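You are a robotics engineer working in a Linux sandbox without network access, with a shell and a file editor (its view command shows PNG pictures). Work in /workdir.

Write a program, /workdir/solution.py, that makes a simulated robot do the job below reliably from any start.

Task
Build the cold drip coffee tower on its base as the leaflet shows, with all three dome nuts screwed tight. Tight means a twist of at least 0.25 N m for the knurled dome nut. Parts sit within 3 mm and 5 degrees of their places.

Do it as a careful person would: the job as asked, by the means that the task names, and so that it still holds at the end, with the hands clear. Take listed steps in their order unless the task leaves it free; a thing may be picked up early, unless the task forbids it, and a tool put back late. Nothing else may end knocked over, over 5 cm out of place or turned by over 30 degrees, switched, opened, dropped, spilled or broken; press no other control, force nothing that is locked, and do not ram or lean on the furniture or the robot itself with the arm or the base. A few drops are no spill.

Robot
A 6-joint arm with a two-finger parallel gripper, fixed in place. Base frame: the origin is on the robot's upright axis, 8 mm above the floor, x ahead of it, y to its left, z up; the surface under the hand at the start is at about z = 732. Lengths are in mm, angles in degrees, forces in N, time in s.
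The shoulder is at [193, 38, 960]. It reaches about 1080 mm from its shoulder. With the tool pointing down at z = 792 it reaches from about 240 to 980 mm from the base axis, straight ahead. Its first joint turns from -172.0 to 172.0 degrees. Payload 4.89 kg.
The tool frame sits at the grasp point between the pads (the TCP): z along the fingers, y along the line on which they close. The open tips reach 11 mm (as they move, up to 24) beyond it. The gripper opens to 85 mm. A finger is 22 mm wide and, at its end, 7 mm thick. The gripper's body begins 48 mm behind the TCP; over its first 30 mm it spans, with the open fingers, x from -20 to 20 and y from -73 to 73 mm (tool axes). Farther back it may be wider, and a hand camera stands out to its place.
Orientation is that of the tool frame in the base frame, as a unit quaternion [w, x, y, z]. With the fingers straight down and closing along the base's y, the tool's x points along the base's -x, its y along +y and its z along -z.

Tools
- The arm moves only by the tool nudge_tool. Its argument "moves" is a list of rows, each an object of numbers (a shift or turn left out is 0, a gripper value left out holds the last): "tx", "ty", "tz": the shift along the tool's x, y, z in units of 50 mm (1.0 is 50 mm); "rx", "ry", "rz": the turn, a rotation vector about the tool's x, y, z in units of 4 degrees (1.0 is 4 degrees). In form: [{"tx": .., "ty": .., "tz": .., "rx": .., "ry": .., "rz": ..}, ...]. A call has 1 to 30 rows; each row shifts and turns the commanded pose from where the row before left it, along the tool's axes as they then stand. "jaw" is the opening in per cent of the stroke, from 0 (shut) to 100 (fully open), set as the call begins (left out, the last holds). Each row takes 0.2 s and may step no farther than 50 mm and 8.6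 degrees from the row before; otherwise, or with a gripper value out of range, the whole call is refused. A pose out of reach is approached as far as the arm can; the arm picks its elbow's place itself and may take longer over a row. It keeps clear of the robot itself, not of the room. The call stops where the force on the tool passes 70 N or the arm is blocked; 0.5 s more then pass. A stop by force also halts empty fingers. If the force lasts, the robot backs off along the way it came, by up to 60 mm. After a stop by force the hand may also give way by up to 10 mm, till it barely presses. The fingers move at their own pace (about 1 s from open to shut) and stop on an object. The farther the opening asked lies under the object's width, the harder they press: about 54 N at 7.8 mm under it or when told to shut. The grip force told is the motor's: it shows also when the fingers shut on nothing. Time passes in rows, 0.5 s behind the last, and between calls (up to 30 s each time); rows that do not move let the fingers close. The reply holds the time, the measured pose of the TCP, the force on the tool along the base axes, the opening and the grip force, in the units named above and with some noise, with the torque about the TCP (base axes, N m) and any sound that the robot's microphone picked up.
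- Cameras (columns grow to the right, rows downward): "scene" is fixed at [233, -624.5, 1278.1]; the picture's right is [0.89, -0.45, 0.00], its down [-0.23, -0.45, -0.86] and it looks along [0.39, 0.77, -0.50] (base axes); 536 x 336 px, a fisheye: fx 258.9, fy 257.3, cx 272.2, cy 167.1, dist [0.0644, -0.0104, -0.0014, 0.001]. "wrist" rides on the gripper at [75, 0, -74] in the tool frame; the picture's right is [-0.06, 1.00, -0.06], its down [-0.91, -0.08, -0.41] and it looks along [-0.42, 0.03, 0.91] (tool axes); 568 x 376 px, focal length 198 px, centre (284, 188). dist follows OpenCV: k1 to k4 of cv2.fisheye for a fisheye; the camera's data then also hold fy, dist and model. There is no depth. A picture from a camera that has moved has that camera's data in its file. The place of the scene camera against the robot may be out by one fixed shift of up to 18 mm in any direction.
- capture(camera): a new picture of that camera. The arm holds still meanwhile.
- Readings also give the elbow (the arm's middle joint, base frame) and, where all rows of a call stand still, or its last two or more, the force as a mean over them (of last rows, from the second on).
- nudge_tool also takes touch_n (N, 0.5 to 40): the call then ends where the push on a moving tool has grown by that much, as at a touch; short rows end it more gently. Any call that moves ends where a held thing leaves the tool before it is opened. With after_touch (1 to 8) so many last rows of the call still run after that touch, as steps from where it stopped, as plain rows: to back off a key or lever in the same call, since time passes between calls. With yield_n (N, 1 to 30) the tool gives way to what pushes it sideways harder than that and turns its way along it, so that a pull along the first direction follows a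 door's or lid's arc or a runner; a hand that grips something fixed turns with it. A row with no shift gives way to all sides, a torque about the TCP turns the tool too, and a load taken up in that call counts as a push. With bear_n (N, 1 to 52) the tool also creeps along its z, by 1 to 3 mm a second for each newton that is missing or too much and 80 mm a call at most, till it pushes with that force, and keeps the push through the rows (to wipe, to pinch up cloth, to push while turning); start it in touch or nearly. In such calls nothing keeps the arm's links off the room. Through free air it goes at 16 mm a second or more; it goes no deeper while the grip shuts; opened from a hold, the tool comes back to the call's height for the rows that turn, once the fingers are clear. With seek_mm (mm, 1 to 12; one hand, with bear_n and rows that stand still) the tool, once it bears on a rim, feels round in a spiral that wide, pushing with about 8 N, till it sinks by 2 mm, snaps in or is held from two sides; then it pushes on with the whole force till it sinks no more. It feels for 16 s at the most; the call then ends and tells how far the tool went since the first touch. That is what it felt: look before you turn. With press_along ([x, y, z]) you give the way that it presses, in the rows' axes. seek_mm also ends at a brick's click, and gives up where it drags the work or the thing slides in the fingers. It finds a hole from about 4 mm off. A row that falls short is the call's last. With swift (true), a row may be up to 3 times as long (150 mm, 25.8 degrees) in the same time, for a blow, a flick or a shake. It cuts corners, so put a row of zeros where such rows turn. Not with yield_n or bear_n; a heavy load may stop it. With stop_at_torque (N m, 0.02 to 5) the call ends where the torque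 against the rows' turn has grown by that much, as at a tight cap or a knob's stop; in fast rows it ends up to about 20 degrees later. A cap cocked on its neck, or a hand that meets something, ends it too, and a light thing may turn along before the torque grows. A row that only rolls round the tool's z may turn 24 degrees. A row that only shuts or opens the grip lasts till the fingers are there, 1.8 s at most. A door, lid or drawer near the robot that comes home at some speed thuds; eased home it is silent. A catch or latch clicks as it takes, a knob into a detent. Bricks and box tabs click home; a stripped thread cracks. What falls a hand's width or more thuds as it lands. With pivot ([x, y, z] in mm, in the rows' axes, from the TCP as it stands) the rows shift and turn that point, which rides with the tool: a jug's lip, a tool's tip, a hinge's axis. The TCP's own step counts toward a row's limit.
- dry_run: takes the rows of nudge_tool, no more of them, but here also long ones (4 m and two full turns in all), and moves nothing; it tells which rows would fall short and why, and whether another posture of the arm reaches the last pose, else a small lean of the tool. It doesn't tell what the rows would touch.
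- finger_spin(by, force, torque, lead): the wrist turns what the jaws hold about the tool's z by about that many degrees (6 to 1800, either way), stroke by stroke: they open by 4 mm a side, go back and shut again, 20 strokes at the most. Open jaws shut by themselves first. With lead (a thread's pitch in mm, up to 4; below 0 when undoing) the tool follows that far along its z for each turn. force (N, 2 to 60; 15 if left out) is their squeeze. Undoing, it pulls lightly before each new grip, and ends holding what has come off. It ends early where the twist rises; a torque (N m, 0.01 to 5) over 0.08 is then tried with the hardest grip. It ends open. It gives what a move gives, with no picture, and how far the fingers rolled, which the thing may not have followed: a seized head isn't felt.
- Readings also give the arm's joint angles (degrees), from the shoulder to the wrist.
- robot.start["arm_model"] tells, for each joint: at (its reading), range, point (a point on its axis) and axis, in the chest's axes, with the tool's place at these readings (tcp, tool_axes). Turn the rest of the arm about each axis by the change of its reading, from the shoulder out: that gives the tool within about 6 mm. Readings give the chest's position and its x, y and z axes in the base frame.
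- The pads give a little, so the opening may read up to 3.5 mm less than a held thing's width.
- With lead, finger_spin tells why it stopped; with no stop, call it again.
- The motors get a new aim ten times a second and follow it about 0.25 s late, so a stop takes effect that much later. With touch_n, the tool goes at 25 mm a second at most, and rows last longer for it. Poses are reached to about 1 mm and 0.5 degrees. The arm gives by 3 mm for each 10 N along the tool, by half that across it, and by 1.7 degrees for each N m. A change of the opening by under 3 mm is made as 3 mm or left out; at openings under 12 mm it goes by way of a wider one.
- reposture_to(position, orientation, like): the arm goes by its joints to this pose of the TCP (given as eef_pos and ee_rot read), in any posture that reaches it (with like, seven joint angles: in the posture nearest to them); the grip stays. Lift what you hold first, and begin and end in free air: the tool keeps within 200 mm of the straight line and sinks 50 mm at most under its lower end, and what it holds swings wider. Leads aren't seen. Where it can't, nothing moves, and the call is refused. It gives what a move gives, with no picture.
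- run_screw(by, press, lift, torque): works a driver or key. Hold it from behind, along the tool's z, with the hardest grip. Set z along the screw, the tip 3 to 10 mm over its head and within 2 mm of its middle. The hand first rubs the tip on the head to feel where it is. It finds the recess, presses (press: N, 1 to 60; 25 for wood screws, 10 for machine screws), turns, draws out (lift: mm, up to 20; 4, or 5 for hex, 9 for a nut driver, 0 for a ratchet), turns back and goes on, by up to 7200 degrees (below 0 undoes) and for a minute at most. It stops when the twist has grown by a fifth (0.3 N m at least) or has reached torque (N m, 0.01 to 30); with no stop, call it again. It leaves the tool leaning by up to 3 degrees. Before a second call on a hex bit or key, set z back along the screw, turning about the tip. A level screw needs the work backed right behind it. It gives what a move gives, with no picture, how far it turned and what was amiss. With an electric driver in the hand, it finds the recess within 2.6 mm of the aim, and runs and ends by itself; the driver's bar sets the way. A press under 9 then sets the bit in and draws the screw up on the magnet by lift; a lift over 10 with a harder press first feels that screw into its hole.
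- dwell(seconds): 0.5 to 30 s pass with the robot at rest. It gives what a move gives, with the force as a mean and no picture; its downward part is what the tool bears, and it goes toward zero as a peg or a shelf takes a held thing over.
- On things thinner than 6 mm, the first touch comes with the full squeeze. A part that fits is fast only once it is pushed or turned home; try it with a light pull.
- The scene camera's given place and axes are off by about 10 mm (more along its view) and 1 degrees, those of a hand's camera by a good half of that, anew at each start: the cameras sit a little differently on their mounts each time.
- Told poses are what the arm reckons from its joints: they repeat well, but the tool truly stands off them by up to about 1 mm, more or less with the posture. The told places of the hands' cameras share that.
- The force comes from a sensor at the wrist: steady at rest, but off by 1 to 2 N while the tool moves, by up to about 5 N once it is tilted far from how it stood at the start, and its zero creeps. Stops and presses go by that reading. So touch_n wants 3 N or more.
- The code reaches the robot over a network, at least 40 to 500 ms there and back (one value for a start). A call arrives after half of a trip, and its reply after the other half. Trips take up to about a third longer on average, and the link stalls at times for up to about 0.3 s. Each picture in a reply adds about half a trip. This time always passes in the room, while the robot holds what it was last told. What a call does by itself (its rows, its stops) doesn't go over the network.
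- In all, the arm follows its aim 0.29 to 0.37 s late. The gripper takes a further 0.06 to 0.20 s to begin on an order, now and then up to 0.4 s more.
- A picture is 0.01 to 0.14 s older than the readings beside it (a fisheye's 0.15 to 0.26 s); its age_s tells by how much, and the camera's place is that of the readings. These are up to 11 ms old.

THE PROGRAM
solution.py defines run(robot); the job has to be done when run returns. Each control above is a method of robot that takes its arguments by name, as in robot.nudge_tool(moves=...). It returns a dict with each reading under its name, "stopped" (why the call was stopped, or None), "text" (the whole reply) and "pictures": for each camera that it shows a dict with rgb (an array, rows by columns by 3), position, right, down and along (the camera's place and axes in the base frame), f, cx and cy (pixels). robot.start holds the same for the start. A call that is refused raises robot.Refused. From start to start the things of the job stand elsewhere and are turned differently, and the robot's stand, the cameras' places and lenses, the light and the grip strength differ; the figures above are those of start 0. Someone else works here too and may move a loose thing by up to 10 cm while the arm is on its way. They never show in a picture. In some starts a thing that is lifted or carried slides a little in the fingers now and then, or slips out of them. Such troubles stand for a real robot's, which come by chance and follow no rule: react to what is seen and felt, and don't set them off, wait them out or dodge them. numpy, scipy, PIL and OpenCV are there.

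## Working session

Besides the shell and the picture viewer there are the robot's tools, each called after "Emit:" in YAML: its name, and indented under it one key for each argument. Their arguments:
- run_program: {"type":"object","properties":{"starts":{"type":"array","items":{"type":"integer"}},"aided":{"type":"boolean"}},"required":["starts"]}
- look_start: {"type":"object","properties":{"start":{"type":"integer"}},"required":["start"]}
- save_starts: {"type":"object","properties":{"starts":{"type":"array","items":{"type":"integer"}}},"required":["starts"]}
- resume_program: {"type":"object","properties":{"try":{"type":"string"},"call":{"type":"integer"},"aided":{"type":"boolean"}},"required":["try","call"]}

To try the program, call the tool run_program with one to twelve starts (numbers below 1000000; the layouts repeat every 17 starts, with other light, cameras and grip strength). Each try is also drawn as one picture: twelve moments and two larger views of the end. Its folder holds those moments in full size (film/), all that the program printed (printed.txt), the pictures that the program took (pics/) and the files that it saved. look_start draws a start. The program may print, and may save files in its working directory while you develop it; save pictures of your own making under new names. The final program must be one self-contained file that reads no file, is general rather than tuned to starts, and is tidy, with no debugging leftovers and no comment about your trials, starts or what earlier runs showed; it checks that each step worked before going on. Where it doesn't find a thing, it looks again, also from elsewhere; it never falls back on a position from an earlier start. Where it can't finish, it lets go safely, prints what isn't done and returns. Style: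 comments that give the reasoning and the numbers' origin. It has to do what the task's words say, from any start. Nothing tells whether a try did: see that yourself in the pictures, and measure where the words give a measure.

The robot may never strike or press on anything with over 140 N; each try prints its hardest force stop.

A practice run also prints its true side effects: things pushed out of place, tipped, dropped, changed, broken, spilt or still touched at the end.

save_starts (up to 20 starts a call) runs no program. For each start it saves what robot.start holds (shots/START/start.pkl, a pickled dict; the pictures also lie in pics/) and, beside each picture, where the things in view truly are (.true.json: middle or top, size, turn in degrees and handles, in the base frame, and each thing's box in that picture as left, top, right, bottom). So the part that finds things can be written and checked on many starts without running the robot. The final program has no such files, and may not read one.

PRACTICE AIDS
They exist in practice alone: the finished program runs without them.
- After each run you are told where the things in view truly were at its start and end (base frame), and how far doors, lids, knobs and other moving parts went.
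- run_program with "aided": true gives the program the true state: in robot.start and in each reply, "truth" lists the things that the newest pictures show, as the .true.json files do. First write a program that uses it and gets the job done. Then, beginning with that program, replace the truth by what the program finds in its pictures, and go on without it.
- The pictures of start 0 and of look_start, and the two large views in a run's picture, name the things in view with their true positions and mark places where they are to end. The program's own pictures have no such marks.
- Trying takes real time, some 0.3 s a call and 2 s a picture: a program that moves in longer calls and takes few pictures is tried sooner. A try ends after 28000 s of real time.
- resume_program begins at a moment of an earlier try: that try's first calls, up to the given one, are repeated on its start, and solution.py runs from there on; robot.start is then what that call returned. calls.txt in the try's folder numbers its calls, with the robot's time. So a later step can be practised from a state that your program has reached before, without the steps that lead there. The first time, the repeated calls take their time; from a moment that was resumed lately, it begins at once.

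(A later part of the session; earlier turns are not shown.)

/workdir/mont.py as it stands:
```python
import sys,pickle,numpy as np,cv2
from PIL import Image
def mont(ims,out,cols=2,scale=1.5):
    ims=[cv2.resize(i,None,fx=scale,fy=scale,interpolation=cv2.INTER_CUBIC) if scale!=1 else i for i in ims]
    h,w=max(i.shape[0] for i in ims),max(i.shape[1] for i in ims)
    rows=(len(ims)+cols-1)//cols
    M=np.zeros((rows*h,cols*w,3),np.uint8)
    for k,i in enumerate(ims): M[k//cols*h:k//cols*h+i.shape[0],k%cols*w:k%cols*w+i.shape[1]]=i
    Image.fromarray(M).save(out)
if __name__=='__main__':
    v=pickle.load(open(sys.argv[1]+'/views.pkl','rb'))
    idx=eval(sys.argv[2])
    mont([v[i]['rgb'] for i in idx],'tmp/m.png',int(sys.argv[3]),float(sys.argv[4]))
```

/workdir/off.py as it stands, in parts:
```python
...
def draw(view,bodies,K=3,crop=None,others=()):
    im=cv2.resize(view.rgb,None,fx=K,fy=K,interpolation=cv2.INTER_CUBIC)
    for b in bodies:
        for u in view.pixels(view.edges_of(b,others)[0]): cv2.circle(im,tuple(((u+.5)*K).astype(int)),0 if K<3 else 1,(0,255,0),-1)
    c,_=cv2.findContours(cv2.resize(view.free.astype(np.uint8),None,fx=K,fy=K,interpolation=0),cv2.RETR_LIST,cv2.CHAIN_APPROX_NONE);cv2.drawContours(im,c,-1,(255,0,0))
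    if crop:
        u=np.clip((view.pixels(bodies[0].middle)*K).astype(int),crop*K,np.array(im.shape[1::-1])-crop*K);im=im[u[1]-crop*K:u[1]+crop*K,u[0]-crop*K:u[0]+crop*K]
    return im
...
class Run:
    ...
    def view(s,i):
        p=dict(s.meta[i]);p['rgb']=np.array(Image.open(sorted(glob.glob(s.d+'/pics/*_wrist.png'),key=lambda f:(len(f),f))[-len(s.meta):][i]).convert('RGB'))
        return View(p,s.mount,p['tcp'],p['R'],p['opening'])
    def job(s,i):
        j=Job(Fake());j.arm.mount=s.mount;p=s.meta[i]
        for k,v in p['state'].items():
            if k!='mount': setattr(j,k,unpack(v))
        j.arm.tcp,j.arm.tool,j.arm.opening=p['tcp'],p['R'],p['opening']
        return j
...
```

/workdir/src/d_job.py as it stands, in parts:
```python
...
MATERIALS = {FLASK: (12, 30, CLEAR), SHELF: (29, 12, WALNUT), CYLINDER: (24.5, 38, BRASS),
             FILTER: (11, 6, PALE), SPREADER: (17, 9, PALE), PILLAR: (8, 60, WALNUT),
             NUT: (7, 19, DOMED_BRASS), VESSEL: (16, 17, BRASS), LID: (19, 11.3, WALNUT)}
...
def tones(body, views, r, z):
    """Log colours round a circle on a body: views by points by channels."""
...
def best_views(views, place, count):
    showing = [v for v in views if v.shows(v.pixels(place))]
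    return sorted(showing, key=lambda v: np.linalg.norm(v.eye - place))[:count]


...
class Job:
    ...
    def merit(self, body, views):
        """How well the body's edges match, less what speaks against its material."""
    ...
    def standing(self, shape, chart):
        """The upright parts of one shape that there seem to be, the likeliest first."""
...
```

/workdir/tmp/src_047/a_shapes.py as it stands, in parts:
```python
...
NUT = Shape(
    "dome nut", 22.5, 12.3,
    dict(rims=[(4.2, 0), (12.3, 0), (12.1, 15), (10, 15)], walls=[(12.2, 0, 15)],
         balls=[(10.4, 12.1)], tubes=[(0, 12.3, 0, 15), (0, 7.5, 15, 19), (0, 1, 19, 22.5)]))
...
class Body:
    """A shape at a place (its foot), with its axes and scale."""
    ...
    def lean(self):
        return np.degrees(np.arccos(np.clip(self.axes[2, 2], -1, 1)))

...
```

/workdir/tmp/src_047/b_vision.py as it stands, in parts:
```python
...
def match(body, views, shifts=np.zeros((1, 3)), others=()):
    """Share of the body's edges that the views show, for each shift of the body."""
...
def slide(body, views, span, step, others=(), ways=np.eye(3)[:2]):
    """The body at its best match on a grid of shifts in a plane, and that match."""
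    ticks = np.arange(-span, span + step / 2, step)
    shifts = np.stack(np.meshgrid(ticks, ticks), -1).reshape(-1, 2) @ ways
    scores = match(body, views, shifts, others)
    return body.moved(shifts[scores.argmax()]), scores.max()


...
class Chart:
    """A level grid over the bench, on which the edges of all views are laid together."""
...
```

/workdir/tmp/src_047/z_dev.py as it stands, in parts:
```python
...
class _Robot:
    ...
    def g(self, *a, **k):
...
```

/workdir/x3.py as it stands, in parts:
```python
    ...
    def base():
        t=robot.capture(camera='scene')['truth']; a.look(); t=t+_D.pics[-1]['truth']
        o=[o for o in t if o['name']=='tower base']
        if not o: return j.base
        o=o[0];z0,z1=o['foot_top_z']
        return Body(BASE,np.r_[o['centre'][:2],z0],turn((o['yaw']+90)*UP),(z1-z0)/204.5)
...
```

```bash
cd /workdir && cat > t66.py <<'EOF'
import re,glob
import numpy as np
n=0
for f in sorted(glob.glob('runs/03[3-9]_*/log.txt')+glob.glob('runs/04*/log.txt')):
    prev=None
    for l in open(f):
        if 'as_gripped' in l: prev=None
        m=re.search(r'p(\d+) t\d+\]\s+check_hold\s+=> \S+ (.*?)@\[(.*?)\] lean(\S+).*?err\[(.*?)\] tilt(\S+) m(\S+) intool \[(.*?)\]',l)
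        if not m: continue
        n+=1
        it=np.array(m[8].split(),float);e=np.array(m[5].split(),float)
        if m[2]!='shelf' and prev is not None and np.linalg.norm(it-prev[0])>2:
            print(f[5:-8],'p'+m[1],m[2],'lean %s->%s tilt %s->%s m %s->%s'%(prev[1],m[4],prev[2],m[6],prev[3],m[7]),'d',(it-prev[0]).round(1),'err',e)
        prev=(it,m[4],m[6],m[7])
print(n)
EOF
python3 t66.py | cut -c1-170
cat > t67.py <<'EOF'
from off import *
r=Run('047_start215')
ims=[]
for a,b in ((0,21),(166,183)):
    vs=[r.view(i) for i in range(a,b)];j=r.job(b)
    ch=Chart(vs,j.first_base.place,560,2.0)
    print([(g.place[:2].round(),round(j.merit(g,vs),2)) for g in j.standing(NUT,ch)])
    B=Body(NUT,(1031.5,218,741.2),np.eye(3),j.base.scale)
    near=best_views(vs,B.middle,8);B=slide(B,near,3,1)[0]
    print(B.place,len(near),match(B,near),j.merit(B,vs))
    r_,z,bounds=MATERIALS[NUT];seen=tones(B,near,r_,z);tone=np.median(seen,(0,1));red,green,blue=tone-j.grey_tone
    print((tone-j.bench_tone).mean(),red-green,green-blue,np.median(seen.mean(2).std(1)),bounds)
    ims+=[draw(v,[B],4,30) for v in near[:6]]
mont(ims,'tmp/m.png',6,1)
EOF
python3 t67.py
```

```text
033_start58 p43 coffee cylinder lean 0.1->0.0 tilt 0->0 m 0.64->0.62 d [ -0.4 -25.2  32.3] err [-0.2  0.7 -0.8]
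033_start58 p52 ceramic filter lean 0.2->0.0 tilt 0->0 m 0.56->0.63 d [ 0.  -0.3 16.4] err [-0.1  0.4 -1.1]
033_start58 p59 drip spreader lean 0.3->0.0 tilt 0->0 m 0.62->0.62 d [  0.   -0.2 -52.4] err [-0.8  0.8 -1. ]
033_start58 p68 pillar lean 0.1->0.2 tilt 0->0 m 0.48->0.71 d [-0.5  0.2 26.1] err [ 0.2 -0.1 -0.9]
033_start58 p130 dome nut lean 0.2->0.5 tilt 0->0 m 0.63->0.73 d [-1.6 25.6 -1.3] err [-0.7 -0.  -0.4]
033_start58 p178 dome nut lean 2.3->0.4 tilt 0->0 m 0.66->0.86 d [1.2 0.2 1.6] err [ 0.7  0.2 -0.1]
033_start58 p189 water vessel lean 0.2->0.1 tilt 0->0 m 0.74->0.42 d [-1.3  0.  33.1] err [ 0.  -0.3 -1. ]
033_start58 p198 lid lean 0.2->0.1 tilt 0->0 m 0.46->0.59 d [ -0.4  -0.3 -22.8] err [-0.2  0.3 -0.7]
033_start63 p69 coffee cylinder lean 0.1->0.0 tilt 0->0 m 0.60->0.64 d [  1.  -25.4  34.3] err [ 0.3 -0.6 -0.4]
033_start63 p78 ceramic filter lean 0.5->0.0 tilt 0->0 m 0.65->0.72 d [-1.3 -0.2 16. ] err [-0.1 -0.6 -0.6]
033_start63 p85 drip spreader lean 0.3->0.0 tilt 0->0 m 0.67->0.65 d [  2.    0.3 -50. ] err [ 0.1 -0.1 -0.5]
033_start63 p94 pillar lean 0.1->0.0 tilt 0->0 m 0.62->0.84 d [ 4.5  0.3 25.7] err [-0.3  0.5 -0.7]
033_start63 p103 pillar lean 0.3->0.0 tilt 0->0 m 0.75->0.83 d [-5.5 -0.3 -1.8] err [-0.1 -0.3 -0.3]
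033_start63 p132 dome nut lean 0.3->0.4 tilt 0->0 m 0.66->0.84 d [ 58.6 -17.9  -9.1] err [ 0.1 -0.4  1.2]
033_start63 p190 water vessel lean 0.3->0.0 tilt 0->0 m 0.62->0.46 d [-0.3  0.  32.8] err [ 0.4  0.2 -0.4]
033_start63 p199 lid lean 0.2->0.0 tilt 0->0 m 0.43->0.65 d [ -0.8  -0.1 -22.5] err [ 0.4 -0.2  0.1]
033_start64 p43 coffee cylinder lean 0.3->0.0 tilt 0->0 m 0.56->0.58 d [ -0.3 -28.   35.5] err [ 0.1  0.2 -0.3]
033_start64 p52 ceramic filter lean 0.2->0.0 tilt 0->0 m 0.53->0.65 d [ 0.2 -0.1 18.5] err [0.3 0.2 0.1]
033_start64 p59 drip spreader lean 0.2->0.0 tilt 0->0 m 0.61->0.65 d [ -0.1   0.  -56.9] err [-0.   0.1 -0.3]
033_start64 p68 pillar lean 0.3->0.0 tilt 0->1 m 0.49->0.82 d [-0.7 -0.1 28.8] err [ 0.4  0.5 -0.7]
033_start64 p106 dome nut lean 0.4->0.0 tilt 0->0 m 0.61->0.76 d [-0.2 27.8  0.2] err [0.4 0.5 0.5]
033_start64 p139 water vessel lean 0.3->0.0 tilt 0->0 m 0.66->0.44 d [-0.7  0.1 35.9] err [-0.1  0.8  0.3]
033_start64 p148 lid lean 0.1->0.0 tilt 0->0 m 0.38->0.59 d [  0.6   0.1 -23.7] err [ 0.1  0.2 -0.1]
033_start65 p44 coffee cylinder lean 1.2->0.0 tilt 1->0 m 0.60->0.67 d [ -1.  -28.   35.9] err [-0.4 -1.2 -0.7]
033_start65 p53 ceramic filter lean 0.3->0.0 tilt 0->0 m 0.67->0.82 d [ 1.   0.7 17.3] err [-0.6 -0.4 -0.1]
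033_start65 p60 drip spreader lean 0.1->0.0 tilt 0->0 m 0.79->0.72 d [ -0.1  -0.2 -54.7] err [-0.6  0.1 -1.1]
033_start65 p69 pillar lean 0.3->0.1 tilt 0->0 m 0.62->0.87 d [-0.1  0.1 28.2] err [-0.  -0.7 -0.8]
033_start65 p105 dome nut lean 0.2->0.0 tilt 0->0 m 0.73->0.69 d [ 36.4  15.5 -39.7] err [-0.6 -0.1  0.6]
033_start65 p138 water vessel lean 0.1->0.0 tilt 1->0 m 0.69->0.63 d [ 0.3  0.2 36.6] err [-0.  -0.8 -0.3]
033_start65 p147 lid lean 0.2->0.0 tilt 0->0 m 0.52->0.71 d [  0.4  -0.2 -24.2] err [-0.6  0.3 -0.5]
033_start66 p43 coffee cylinder lean 0.2->0.0 tilt 0->0 m 0.70->0.68 d [  3.9 -29.8  39.1] err [ 0.2 -0.4  0.2]
033_start66 p52 ceramic filter lean 0.0->0.0 tilt 0->0 m 0.66->0.71 d [ 0.9 -0.4 20.7] err [-0.1 -1.1 -0.1]
033_start66 p59 drip spreader lean 0.2->0.0 tilt 0->0 m 0.80->0.65 d [ -4.5   0.3 -62.6] err [ 0.  -0.2 -0.5]
033_start66 p68 pillar lean 0.1->0.0 tilt 0->0 m 0.59->0.84 d [15.1  0.2 31.9] err [-0.1 -0.9 -0.3]
033_start66 p77 pillar lean 0.0->0.0 tilt 0->0 m 0.83->0.84 d [-12.8   0.1   0.2] err [-0.7 -0.6  0.2]
033_start66 p86 pillar lean 0.2->0.0 tilt 0->0 m 0.66->0.83 d [-3.  -0.1 -1.7] err [-0.3 -0.2 -0.2]
033_start66 p105 water vessel lean 0.2->0.0 tilt 0->0 m 0.67->0.49 d [61.2  9.4  9. ] err [-0.2 -0.3  1. ]
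033_start66 p115 dome nut lean 0.1->0.0 tilt 0->0 m 0.55->0.83 d [  0.   -0.3 -36.8] err [-0.2 -0.1  1.2]
033_start66 p137 dome nut lean 0.2->0.0 tilt 0->0 m 0.67->0.65 d [13.   0.2  0.1] err [ 0.6 -0.6  0.5]
033_start66 p150 water vessel lean 0.1->0.0 tilt 4->0 m 0.78->0.59 d [-11.4  -0.4  37.7] err [ 0.1 -0.7 -0.6]
033_start66 p159 lid lean 0.2->0.0 tilt 0->0 m 0.52->0.70 d [ -0.5  -0.1 -25.8] err [ 0.2 -1.  -0.4]
033_start67 p43 coffee cylinder lean 0.2->0.0 tilt 0->0 m 0.62->0.70 d [  9.6 -27.8  34.9] err [ 0.8  0.4 -0. ]
033_start67 p52 ceramic filter lean 0.0->0.0 tilt 0->0 m 0.61->0.72 d [ 1.  -0.7 17.9] err [-0.5 -0.3  0.2]
033_start67 p59 drip spreader lean 0.3->0.0 tilt 0->0 m 0.78->0.64 d [-11.4   0.1 -55.9] err [-0.2  0.5 -0.3]
033_start67 p68 pillar lean 0.2->0.0 tilt 0->0 m 0.58->0.86 d [17.7  0.2 27.1] err [-0.3 -0.5  0.3]
033_start67 p81 pillar lean 0.1->0.0 tilt 0->0 m 0.81->0.93 d [-10.8  -0.1   2.1] err [ 0.3 -0.5 -0.6]
033_start67 p90 pillar lean 0.2->0.0 tilt 0->0 m 0.73->0.77 d [-2.1  0.  -0.4] err [ 0.5 -0.1 -0.4]
033_start67 p110 dome nut lean 0.3->0.3 tilt 1->0 m 0.85->0.86 d [ 51.6   3.1 -35.4] err [-0.   0.4  1.4]
033_start67 p185 water vessel lean 0.1->0.0 tilt 3->0 m 0.71->0.49 d [ 0.2  0.  34.6] err [ 0.1  0.3 -0.3]
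033_start67 p194 lid lean 0.2->0.0 tilt 0->0 m 0.42->0.69 d [ -0.2   0.  -23.8] err [ 0.4  0.1 -0.3]
033_start68 p43 coffee cylinder lean 0.4->0.0 tilt 0->0 m 0.69->0.69 d [  0.2 -27.4  35.3] err [ 0.4 -0.5 -0.3]
033_start68 p52 ceramic filter lean 0.2->0.2 tilt 0->0 m 0.66->0.75 d [ 0.6 -0.5 18.7] err [-0.3 -0.5 -0.1]
033_start68 p59 drip spreader lean 0.2->0.0 tilt 0->0 m 0.58->0.68 d [ -0.1   0.3 -56.5] err [ 0.2  0.4 -0.4]
033_start68 p68 pillar lean 0.2->0.2 tilt 0->0 m 0.64->0.92 d [ 9.6  0.2 30.6] err [ 0.6 -0.1  0.1]
033_start68 p77 pillar lean 0.2->0.1 tilt 0->0 m 0.83->0.82 d [-5.6 -0.3 -0.9] err [ 0.6 -0.2  0.2]
033_start68 p86 pillar lean 0.3->0.0 tilt 0->0 m 0.76->0.78 d [16.   0.2 -0.5] err [-0.4  0.5  0. ]
033_start68 p108 dome nut lean 0.4->0.0 tilt 0->0 m 0.65->0.73 d [ 32.4  25.5 -43.9] err [-0.4 -0.3  1. ]
033_start68 p141 water vessel lean 0.1->0.0 tilt 0->0 m 0.57->0.56 d [-0.3 -0.2 33.9] err [-0.   0.1  0.6]
033_start68 p150 lid lean 0.2->0.0 tilt 0->0 m 0.47->0.72 d [  0.5   0.1 -23.6] err [ 0.3  0.  -0.1]
033_start69 p43 coffee cylinder lean 0.1->0.0 tilt 0->0 m 0.59->0.71 d [  0.2 -26.5  35. ] err [ 0.7 -0.7 -0. ]
033_start69 p52 ceramic filter lean 0.2->0.0 tilt 0->0 m 0.69->0.89 d [-0.3 -0.3 18. ] err [ 0.1 -0.7  0.7]
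033_start69 p59 drip spreader lean 0.3->0.0 tilt 0->0 m 0.75->0.74 d [  0.3   0.1 -54.8] err [ 0.  -0.8 -0. ]
033_start69 p68 pillar lean 0.3->0.0 tilt 0->0 m 0.58->0.87 d [ 0.4  0.1 27.9] err [ 0.3 -0.9 -0.3]
033_start69 p104 dome nut lean 0.4->0.4 tilt 0->0 m 0.68->0.81 d [63.3  0.4  0. ] err [ 0.8 -0.6  0.5]
033_start69 p158 water vessel lean 0.2->0.0 tilt 0->0 m 0.70->0.60 d [-0.4 -0.1 34.4] err [ 0.6 -1.1 -0.2]
033_start69 p167 lid lean 0.2->0.1 tilt 0->0 m 0.48->0.71 d [ -0.1   0.  -24.1] err [ 0.5 -0.8 -0. ]
033_start70 p43 coffee cylinder lean 0.3->0.0 tilt 0->0 m 0.70->0.70 d [  1.2 -29.   38.1] err [ 0.5 -1.   0.9]
033_start70 p52 ceramic filter lean 0.1->0.0 tilt 0->0 m 0.66->0.83 d [-0.3  0.1 18.2] err [ 0.6 -1.4  0.5]
033_start70 p59 drip spreader lean 0.3->0.1 tilt 0->0 m 0.76->0.60 d [  0.8  -0.2 -56.9] err [ 0.1 -1.2  0.7]
033_start70 p68 pillar lean 0.0->0.1 tilt 0->0 m 0.61->0.89 d [ 6.8  0.1 29.4] err [ 1.3 -1.2  0.8]
033_start70 p77 pillar lean 0.3->0.0 tilt 0->0 m 0.72->0.85 d [-6.8  0.2 -1.1] err [ 0.5 -0.3  0.8]
033_start70 p86 pillar lean 0.1->0.1 tilt 0->0 m 0.68->0.74 d [-2.2  0.  -1.2] err [ 0.7 -0.6  0.7]
033_start70 p106 dome nut lean 0.1->0.1 tilt 0->0 m 0.66->0.59 d [ 0.6 30.   0.2] err [-0.1  0.2  1.1]
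033_start70 p143 water vessel lean 0.3->0.2 tilt 0->0 m 0.62->0.59 d [ 0.3 -0.2 35.8] err [ 0.4 -1.8  0.1]
033_start70 p152 lid lean 0.2->0.4 tilt 0->0 m 0.53->0.70 d [  0.2   0.1 -23.8] err [-0.1 -1.8  0.3]
033_start71 p44 coffee cylinder lean 0.4->0.3 tilt 0->0 m 0.56->0.62 d [ 0.  27.6 36.1] err [-0.7 -0.2  0.3]
033_start71 p53 ceramic filter lean 0.2->0.0 tilt 0->0 m 0.67->0.83 d [-0.6  0.2 17. ] err [ 0.1 -0.6  1. ]
033_start71 p60 drip spreader lean 0.1->0.0 tilt 0->0 m 0.66->0.63 d [  0.4  -0.3 -55.6] err [ 0.3 -0.9 -0.3]
033_start71 p69 pillar lean 0.4->0.1 tilt 0->0 m 0.56->0.78 d [ 0.1  0.2 28.1] err [ 0.  -0.6  0. ]
033_start71 p105 dome nut lean 0.2->0.0 tilt 0->0 m 0.59->0.71 d [ 61.2   8.8 -13.6] err [-0.2 -0.9  0.8]
033_start71 p149 dome nut lean 0.3->4.4 tilt 2->0 m 0.64->0.88 d [-14.2   0.    0.1] err [ 0.9 -1.2 -1. ]
033_start71 p160 water vessel lean 0.2->0.0 tilt 4->0 m 0.99->0.50 d [15.  -0.1 36.1] err [-0.2 -0.4 -0.1]
033_start71 p169 lid lean 0.1->0.0 tilt 0->0 m 0.46->0.57 d [ -0.4   0.3 -24.4] err [ 0.3 -0.7  0.2]
033_start72 p43 coffee cylinder lean 0.2->0.4 tilt 0->0 m 0.54->0.59 d [  5.  -28.6  35.5] err [-0.6 -0.2  0.3]
033_start72 p52 ceramic filter lean 0.1->0.0 tilt 0->0 m 0.59->0.64 d [ 2.6  0.3 18.3] err [0.6 0.2 0.7]
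033_start72 p59 drip spreader lean 0.2->0.0 tilt 0->0 m 0.72->0.59 d [ -6.4   0.  -56.9] err [ 0.1 -0.9 -0.2]
033_start72 p68 pillar lean 0.1->0.1 tilt 0->0 m 0.49->0.94 d [10.1  0.1 28.6] err [-0.4 -0.7  0.5]
033_start72 p77 pillar lean 0.3->0.0 tilt 0->0 m 0.82->0.83 d [-2.7  0.2  1.1] err [ 0.2 -0.4 -0.1]
033_start72 p88 pillar lean 0.1->0.0 tilt 0->0 m 0.57->0.72 d [-9.3 -0.3 -2.1] err [ 0.6 -0.   0.1]
033_start72 p108 dome nut lean 0.1->0.6 tilt 0->0 m 0.61->0.86 d [68.  -0.3  1.3] err [ 0.7 -0.   0.8]
033_start72 p141 water vessel lean 0.3->0.0 tilt 0->0 m 0.45->0.41 d [-0.3 -0.5 35.5] err [-0.2 -0.1  0.2]
033_start72 p150 lid lean 0.2->0.0 tilt 0->0 m 0.45->0.67 d [ -0.3   0.5 -24.4] err [ 0.2 -0.7 -0.5]
034_start73 p43 coffee cylinder lean 0.1->0.0 tilt 0->0 m 0.61->0.57 d [ 0.4 28.8 36.4] err [0.2 0.3 0.2]
034_start73 p52 ceramic filter lean 0.2->0.0 tilt 0->0 m 0.63->0.67 d [-0.6 -0.2 18.8] err [-0.1  0.  -0.5]
034_start73 p59 drip spreader lean 0.1->0.4 tilt 0->0 m 0.69->0.55 d [  0.9  -0.2 -58.4] err [0.7 0.3 0.1]
034_start73 p68 pillar lean 0.3->0.0 tilt 1->0 m 0.55->0.75 d [-0.7 -0.1 29.8] err [-0.4 -0.2 -0.2]
034_start73 p185 dome nut lean 10.3->0.0 tilt 11->0 m 0.62->0.86 d [ 56.1 -12.8 -18.3] err [0.5 0.7 0.1]
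034_start73 p220 water vessel lean 0.2->0.1 tilt 2->0 m 0.63->0.50 d [ 0.   0.  36.3] err [ 0.4 -0.1  0.4]
034_start73 p229 lid lean 0.1->0.1 tilt 0->0 m 0.41->0.64 d [ -0.3   0.2 -24.3] err [-0.3  0.3 -0.3]
034_start74 p43 coffee cylinder lean 0.2->0.0 tilt 0->0 m 0.60->0.69 d [-0.9 28.2 36.3] err [-0.5  0.7 -0.4]
034_start74 p52 ceramic filter lean 0.0->0.0 tilt 0->0 m 0.68->0.74 d [-0.2  0.1 18.5] err [-0.2  1.2 -0.8]
034_start74 p59 drip spreader lean 0.3->0.0 tilt 0->0 m 0.75->0.59 d [  0.7   0.1 -57.4] err [-0.3  0.4 -1. ]
034_start74 p68 pillar lean 0.3->0.0 tilt 0->0 m 0.59->0.88 d [ 6.9 -0.4 29.8] err [-0.3 -0.2 -0.6]
034_start74 p77 pillar lean 0.3->0.0 tilt 0->0 m 0.79->0.82 d [-4.6  0.1  0.1] err [ 0.4  0.6 -0.8]
034_start74 p86 pillar lean 0.2->0.1 tilt 0->0 m 0.73->0.85 d [-2.7  0.3 -0.3] err [ 0.2  0.7 -0.4]
034_start74 p106 dome nut lean 0.1->0.0 tilt 0->0 m 0.82->0.86 d [ 56.1   1.3 -31.2] err [0.5 0.6 0.6]
034_start74 p139 water vessel lean 1.7->0.0 tilt 0->0 m 0.68->0.61 d [12.4  0.4 36.1] err [ 0.6  0.9 -0.8]
034_start74 p148 lid lean 0.3->0.2 tilt 0->0 m 0.40->0.70 d [-12.2   0.1 -24.2] err [-0.2  0.6 -0.9]
034_start75 p43 coffee cylinder lean 0.0->0.0 tilt 0->0 m 0.60->0.60 d [ -0.4 -25.9  34.5] err [-0.6  0.5 -0.4]
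034_start75 p52 ceramic filter lean 0.4->0.0 tilt 0->0 m 0.58->0.78 d [ 0.  -0.5 16.8] err [-0.  -0.1  0.2]
034_start75 p59 drip spreader lean 0.3->0.0 tilt 0->0 m 0.68->0.68 d [ -0.1   0.5 -52.1] err [-0.  -0.2 -0. ]
034_start75 p68 pillar lean 0.3->0.0 tilt 0->0 m 0.45->0.80 d [ 0.6 -0.7 26.1] err [ 0.3 -0.2 -0.3]
034_start75 p107 dome nut lean 0.2->2.1 tilt 0->0 m 0.58->0.70 d [-1.7 25.7 -1.9] err [-0.6 -0.6  0.9]
034_start75 p142 water vessel lean 0.4->0.0 tilt 0->0 m 0.70->0.45 d [-1.2  0.1 33.4] err [-0.6 -0.2  0.4]
034_start75 p151 lid lean 0.2->0.0 tilt 0->0 m 0.43->0.61 d [  0.1   0.  -23.2] err [-0.1 -0.4 -0.3]
034_start76 p43 coffee cylinder lean 0.2->0.0 tilt 0->0 m 0.69->0.65 d [  0.  -28.8  37.4] err [ 0.6  0.4 -0.4]
034_start76 p52 ceramic filter lean 0.2->0.0 tilt 0->0 m 0.65->0.71 d [ 0.8  0.2 19.5] err [-0.3 -0.2 -0.3]
034_start76 p59 drip spreader lean 0.2->0.2 tilt 0->0 m 0.75->0.72 d [ -0.4   0.1 -59.4] err [-0.3 -0.  -0.5]
034_start76 p68 pillar lean 0.0->0.0 tilt 0->0 m 0.57->0.81 d [-0.2  0.  30.4] err [ 0.8  0.6 -0.3]
034_start76 p104 dome nut lean 0.4->0.6 tilt 0->0 m 0.73->0.80 d [  0.2 -29.6  -1.2] err [ 0.1 -0.4  0.9]
034_start76 p137 water vessel lean 0.1->0.0 tilt 1->0 m 0.61->0.52 d [ 0.6  0.1 37.1] err [-0.5 -0.4  0.5]
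034_start76 p146 lid lean 0.2->0.0 tilt 0->0 m 0.53->0.75 d [ -0.5  -0.1 -24.7] err [-0.2 -0.   0.4]
034_start77 p64 coffee cylinder lean 0.3->0.0 tilt 0->0 m 0.65->0.65 d [-0.4 27.5 28.1] err [ 0.  -0.2 -0.4]
034_start77 p73 ceramic filter lean 0.0->0.0 tilt 0->0 m 0.62->0.60 d [ 0.7  0.5 20.4] err [ 0.4  0.8 -0.7]
034_start77 p80 drip spreader lean 0.1->0.0 tilt 0->0 m 0.78->0.65 d [ -0.5  -0.5 -61.5] err [0.2 0.7 0.2]
034_start77 p89 pillar lean 0.1->0.0 tilt 0->0 m 0.67->0.82 d [ 0.5  0.  31.5] err [ 0.1 -0.1 -0.6]
034_start77 p127 dome nut lean 0.1->0.0 tilt 0->0 m 0.55->0.85 d [ 54.6   9.9 -36.9] err [0.6 0.2 0.4]
034_start77 p175 dome nut lean 0.2->0.3 tilt 0->0 m 0.68->0.87 d [0.8 0.  1.9] err [-0.5 -0.2  1.9]
034_start77 p186 water vessel lean 0.1->0.0 tilt 0->0 m 0.61->0.51 d [-0.1  0.3 35.4] err [-0.1  1.   0.4]
034_start77 p195 lid lean 0.1->0.0 tilt 0->0 m 0.48->0.69 d [ -0.3   0.  -25.3] err [0.5 0.5 0. ]
034_start78 p43 coffee cylinder lean 0.2->0.0 tilt 0->0 m 0.63->0.69 d [ 0.2 26.3 34.8] err [-0.1  0.3 -0.2]
034_start78 p52 ceramic filter lean 0.1->0.2 tilt 0->0 m 0.62->0.87 d [ 0.5  0.4 16.1] err [0.4 0.4 0.3]
034_start78 p59 drip spreader lean 0.1->0.0 tilt 0->0 m 0.73->0.61 d [ -0.9  -0.2 -53.3] err [-0.5  0.6  0.1]
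034_start78 p60 drip spreader lean 0.0->0.9 tilt 0->1 m 0.61->0.57 d [ 0.2  0.  -4.9] err [-0.5 -0.2  0.5]
034_start78 p68 pillar lean 0.2->0.2 tilt 0->0 m 0.56->0.86 d [-0.2 -0.1 32.6] err [-0.4  0.2 -0.2]
034_start78 p104 dome nut lean 0.1->0.0 tilt 0->0 m 0.58->0.73 d [ 0.4 26.7 -0.1] err [-0.2 -0.2  1.2]
034_start78 p137 water vessel lean 0.1->0.0 tilt 0->0 m 0.68->0.52 d [ 0.  -0.4 34.8] err [-0.1 -0.5  0.1]
034_start78 p146 lid lean 0.3->0.5 tilt 0->0 m 0.52->0.67 d [  0.4   0.2 -23.2] err [0.  0.3 0.4]
034_start79 p43 coffee cylinder lean 0.4->0.0 tilt 0->0 m 0.65->0.55 d [  9.9 -28.7  35.4] err [0.  0.8 0.3]
034_start79 p52 ceramic filter lean 0.1->0.0 tilt 0->0 m 0.52->0.57 d [ 0.4  0.3 18.8] err [-0.3  0.4 -0.5]
034_start79 p59 drip spreader lean 0.1->0.0 tilt 0->0 m 0.72->0.66 d [-11.6  -0.4 -58. ] err [ 0.8  0.5 -0.6]
034_start79 p68 pillar lean 0.2->0.0 tilt 0->0 m 0.62->0.89 d [17.8 -0.1 27.5] err [-1.   0.3  0.2]
034_start79 p77 pillar lean 0.2->0.0 tilt 0->0 m 0.79->0.86 d [-14.1  -0.1   1.6] err [ 0.7  0.2 -0.6]
034_start79 p108 dome nut lean 6.2->0.0 tilt 6->0 m 0.63->0.76 d [65.   0.5 -3.1] err [-0.2  0.   0.9]
034_start79 p119 dome nut lean 0.4->0.4 tilt 4->0 m 0.70->0.62 d [ 2.7  0.  -0.2] err [-0.3 -0.5  0.2]
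034_start79 p130 dome nut lean 0.1->0.1 tilt 0->0 m 0.75->0.74 d [ 2.4 -0.1  1.4] err [0.6 0.1 0.1]
034_start79 p141 water vessel lean 0.1->0.0 tilt 0->0 m 0.64->0.59 d [-5.7  0.8 33.8] err [-0.2  0.3  0.4]
034_start79 p150 lid lean 0.2->0.0 tilt 0->0 m 0.44->0.74 d [  0.1  -0.4 -25.1] err [-0.2  0.1 -0.2]
034_start80 p43 coffee cylinder lean 0.2->0.0 tilt 0->0 m 0.61->0.63 d [ -0.8 -25.8  33.8] err [ 0.5  0.4 -0.2]
034_start80 p52 ceramic filter lean 0.1->0.0 tilt 0->0 m 0.63->0.87 d [ 0.5 -0.1 17. ] err [-0.1  0.1 -0.2]
034_start80 p59 drip spreader lean 0.3->0.1 tilt 0->0 m 0.73->0.66 d [  2.2   0.2 -50.4] err [-0.5 -0.6 -0. ]
034_start80 p60 drip spreader lean 0.1->0.2 tilt 0->0 m 0.66->0.59 d [-0.3 -0.1 -2.5] err [ 0.7 -0.1 -0.2]
034_start80 p68 pillar lean 0.2->0.0 tilt 0->0 m 0.61->0.73 d [ 4.7  0.1 27.8] err [ 1.2 -0.2 -0.3]
034_start80 p77 pillar lean 0.2->0.2 tilt 0->0 m 0.72->0.87 d [-6.5  0.  -1.6] err [-0.   0.3  0. ]
034_start80 p106 dome nut lean 0.1->0.6 tilt 0->0 m 0.58->0.79 d [ 56.8 -17.5  -8.7] err [ 0.7 -0.5  0.3]
034_start80 p139 water vessel lean 0.2->0.0 tilt 4->0 m 0.58->0.46 d [-0.5  0.1 31.7] err [ 0.1 -0.3  0.6]
034_start80 p148 lid lean 0.2->0.0 tilt 0->0 m 0.39->0.68 d [ -0.4   0.  -22.5] err [ 0.4  0.1 -0.1]
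034_start81 p45 coffee cylinder lean 0.0->0.0 tilt 0->0 m 0.52->0.63 d [ -0.7 -28.1  35.5] err [-0.1  0.3  0.3]
034_start81 p54 ceramic filter lean 0.2->0.0 tilt 0->0 m 0.60->0.87 d [ 0.8 -0.1 18.4] err [-0.6 -0.6 -0.7]
034_start81 p82 drip spreader lean 0.1->0.0 tilt 0->0 m 0.62->0.74 d [  0.   -0.1 -56.3] err [-0.2 -0.5 -0.5]
034_start81 p91 pillar lean 0.1->0.0 tilt 0->0 m 0.57->0.86 d [-0.8  0.1 28.9] err [-0.3 -0.4 -0.9]
034_start81 p127 dome nut lean 0.3->0.0 tilt 0->0 m 0.59->0.77 d [-0.9 27.9  0.3] err [ 0.5 -0.4  0.1]
034_start81 p160 water vessel lean 0.5->0.0 tilt 0->0 m 0.72->0.57 d [ 0.2 -0.1 35.7] err [-0.4 -0.6 -0.5]
034_start81 p169 lid lean 0.3->0.1 tilt 0->0 m 0.42->0.63 d [ -0.4   0.2 -24.3] err [ 0.   0.1 -1.4]
034_start82 p43 coffee cylinder lean 0.2->0.1 tilt 0->0 m 0.60->0.55 d [ -1.  -27.3  34.3] err [-0.7  0.6 -1.1]
034_start82 p52 ceramic filter lean 0.3->0.0 tilt 0->0 m 0.54->0.65 d [-0.2 -0.4 18.4] err [-0.6  0.  -0.5]
034_start82 p59 drip spreader lean 0.4->0.0 tilt 0->0 m 0.69->0.59 d [  1.    0.1 -55.8] err [-0.5 -0.  -0.4]
034_start82 p68 pillar lean 0.3->0.0 tilt 0->0 m 0.48->0.76 d [ 1.1  0.1 28.4] err [-0.5 -0.7 -0.6]
034_start82 p104 dome nut lean 0.2->0.0 tilt 0->0 m 0.69->0.74 d [ 38.7  15.6 -40.8] err [0.1 0.1 0.4]
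034_start82 p165 water vessel lean 0.1->0.0 tilt 0->0 m 0.60->0.35 d [-0.2  0.  34.9] err [-1.1 -0.2 -0.4]
034_start82 p166 water vessel lean 0.0->0.1 tilt 0->0 m 0.35->0.35 d [-0.2  0.2  3.4] err [-0.5 -0.5 -0.5]
034_start82 p174 lid lean 0.1->0.0 tilt 0->0 m 0.36->0.61 d [  1.1  -0.1 -27.5] err [-0.7  0.2 -0.5]
034_start83 p64 coffee cylinder lean 0.1->0.0 tilt 0->0 m 0.53->0.49 d [ 4.3 30.4 39.1] err [-0.2  0.2 -0.6]
034_start83 p73 ceramic filter lean 0.3->0.0 tilt 0->0 m 0.56->0.80 d [ 1.1 -0.8 20.1] err [-0.3  0.   0.2]
034_start83 p80 drip spreader lean 0.2->0.0 tilt 0->0 m 0.75->0.57 d [ -5.    0.5 -61.8] err [ 0.3  0.4 -0.4]
034_start83 p89 pillar lean 0.5->0.1 tilt 1->0 m 0.50->0.87 d [15.  -0.5 31.5] err [-0.1  0.1 -0.5]
034_start83 p100 pillar lean 0.1->0.0 tilt 0->0 m 0.58->0.82 d [-12.4   0.4   0.4] err [-0.6  0.6  0.1]
034_start83 p111 pillar lean 0.3->0.0 tilt 0->0 m 0.51->0.78 d [-2.7 -0.1 -1.5] err [ 0.2 -0.4 -0.2]
034_start83 p131 water vessel lean 0.1->0.0 tilt 0->0 m 0.68->0.50 d [57.7 10.1  4. ] err [0.1 0.8 0.5]
034_start83 p141 dome nut lean 0.2->0.6 tilt 0->0 m 0.39->0.69 d [  0.2  -0.3 -37.6] err [0.4 0.  1.1]
034_start83 p163 dome nut lean 0.0->0.1 tilt 1->0 m 0.65->0.83 d [-14.3  -0.2  -3. ] err [-0.3 -0.2  0.8]
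034_start83 p164 dome nut lean 0.1->7.8 tilt 0->0 m 0.83->0.97 d [-0.1  0.   2.9] err [-0.1  2.5 -1. ]
034_start83 p165 dome nut lean 7.8->1.8 tilt 0->8 m 0.97->0.87 d [-3.3  0.2  2.1] err [-0.3 -0.1 -3.6]
034_start83 p189 dome nut lean 1.8->0.1 tilt 8->0 m 0.87->0.75 d [23.7 -0.2  1.1] err [-0.  -0.7  0.5]
034_start83 p200 water vessel lean 0.2->0.0 tilt 2->0 m 0.55->0.40 d [-5.8  0.1 35.8] err [0.3 0.6 0.7]
034_start83 p233 water vessel lean 0.0->90.4 tilt 0->90 m 0.40->0.50 d [-34.6  -0.2 -39.8] err [-6.2 39.7 43.4]
034_start83 p241 water vessel lean 9.3->0.1 tilt 9->0 m 0.33->0.36 d [35.1  0.2 39.2] err [0.2 0.4 0.8]
034_start83 p250 lid lean 0.3->0.0 tilt 0->0 m 0.48->0.62 d [ -1.    0.  -25.3] err [ 0.5  0.7 -0. ]
039_start100 p139 dome nut lean 0.0->6.2 tilt 0->1 m 0.90->0.95 d [-3.1  0.   4.7] err [-0.1  2.7 -4.6]
039_start89 p89 pillar lean 0.2->10.5 tilt 0->0 m 0.51->0.49 d [ 6.1 -0.1 -0.1] err [-6.  -0.2 -0.1]
039_start89 p90 pillar lean 10.5->10.1 tilt 0->10 m 0.49->0.67 d [-6.   0.1  0.5] err [ 5.8 -0.   2. ]
039_start91 p89 pillar lean 0.1->0.3 tilt 0->0 m 0.87->0.64 d [ 0.2 -0.1 -2.8] err [ 0.2 -0.3 -0.5]
040_start101 p82 drip spreader lean 0.3->4.3 tilt 0->4 m 0.67->0.59 d [-1.6 -0.2 -7.2] err [ 1.9 -0.8  1. ]
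040_start119 p45 coffee cylinder lean 0.0->0.8 tilt 0->1 m 0.74->0.58 d [ 0.6  0.  13.8] err [-0.7 -0.1 -0.2]
040_start119 p61 drip spreader lean 0.0->0.5 tilt 0->0 m 0.71->0.55 d [ 0.3 -0.1 -6.1] err [-0.8 -0.3  0.4]
040_start119 p88 pillar lean 0.0->6.0 tilt 0->0 m 0.84->0.81 d [ 1.1  0.1 -5.8] err [-4.   1.4  4.6]
040_start119 p89 pillar lean 6.0->6.8 tilt 0->6 m 0.81->0.91 d [-1.2 -0.1  5.5] err [ 2.2 -1.5  0.7]
040_start134 p61 drip spreader lean 0.0->0.1 tilt 0->0 m 0.58->0.54 d [-0.2 -0.1 -4.4] err [-0.4 -0.8 -0.6]
040_start134 p175 dome nut lean 0.1->2.1 tilt 0->0 m 0.87->0.99 d [-1.3 -0.2  1.6] err [-0.4 -1.6 -2.9]
040_start99 p70 pillar lean 0.0->2.1 tilt 0->0 m 0.77->0.70 d [-1.1  0.  -2.1] err [ 1.4 -1.6  2. ]
040_start99 p72 pillar lean 0.3->2.2 tilt 2->1 m 0.62->0.49 d [1.1 0.  1.8] err [-1.1 -0.7 -0. ]
042_start143 p72 pillar lean 0.3->1.7 tilt 0->0 m 0.71->0.42 d [0.8 0.1 2.3] err [-0.  -0.3 -1.8]
042_start143 p90 pillar lean 0.4->2.1 tilt 0->0 m 0.61->0.63 d [-1.1  0.  -1.7] err [ 1.2 -1.   0.8]
042_start143 p93 pillar lean 0.2->3.7 tilt 2->1 m 0.52->0.35 d [1.9 0.  3.4] err [-1.4 -0.4 -2.3]
042_start147 p83 ceramic filter lean 0.2->1.9 tilt 0->0 m 0.67->0.73 d [-1.7  0.3  2.8] err [ 1.7 -0.3 -3.5]
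042_start148 p61 drip spreader lean 0.0->0.2 tilt 0->0 m 0.63->0.69 d [-0.5 -0.  -2. ] err [ 1.2 -0.5 -1.2]
042_start151 p192 dome nut lean 0.2->2.2 tilt 0->0 m 0.33->0.36 d [-2.9  0.1 -7.3] err [-73.5  99.5  49.9]
042_start151 p193 dome nut lean 2.2->0.1 tilt 0->0 m 0.36->0.30 d [1.5 0.  5.1] err [-72.9  99.3  20.8]
046_start203 p92 pillar lean 6.1->7.6 tilt 1->7 m 0.94->0.86 d [-3.3 -0.1  3.2] err [ 5.  -1.7  2.3]
046_start204 p148 water vessel lean 0.1->0.4 tilt 0->0 m 0.50->0.49 d [0.1 0.3 6.4] err [ 0.3 -0.2 -0.4]
046_start208 p110 dome nut lean 0.3->1.9 tilt 0->1 m 0.85->0.61 d [0.4 0.  4. ] err [-0.3 -0.  -0. ]
046_start208 p165 water vessel lean 0.0->0.5 tilt 0->0 m 0.47->0.48 d [ 0.4 -0.2  4.7] err [-0.1 -0.2 -0.2]
047_start217 p62 drip spreader lean 0.5->0.5 tilt 0->0 m 0.59->0.55 d [ 0.2 -0.2 -5.6] err [-0.5 -0.2 -0.4]
047_start219 p46 coffee cylinder lean 0.1->0.2 tilt 0->0 m 0.51->0.62 d [ 0.9 -0.1  3.8] err [ 0.8  0.4 -0.6]
047_start221 p89 pillar lean 0.4->6.1 tilt 0->0 m 0.79->0.91 d [ 2.8 -0.1 -3.2] err [-2.9  1.9  1.8]
3609
[(array([ 681., -180.]), np.float64(0.67)), (array([ 827., -100.]), np.float64(0.65)), (array([1068.,  286.]), np.float64(0.51)), (array([1032.,  218.]), np.float64(0.51))]
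[1031.5  218.   741.2] 8 [0.67] 0.5202033587080674
-0.29748739460360785 0.13717053090214293 0.42515043282348675 0.1673205618036359 [(-1.8, -0.3), (0.1, 0.5), (0.55, 3), (0.17, 1)]
[]
[1031.5  218.   741.2] 7 [0.64] 0.17228709492422214
-0.14317406201235272 0.10629774197871544 0.3432807431340583 0.14451297795202328 [(-1.8, -0.3), (0.1, 0.5), (0.55, 3), (0.17, 1)]
```

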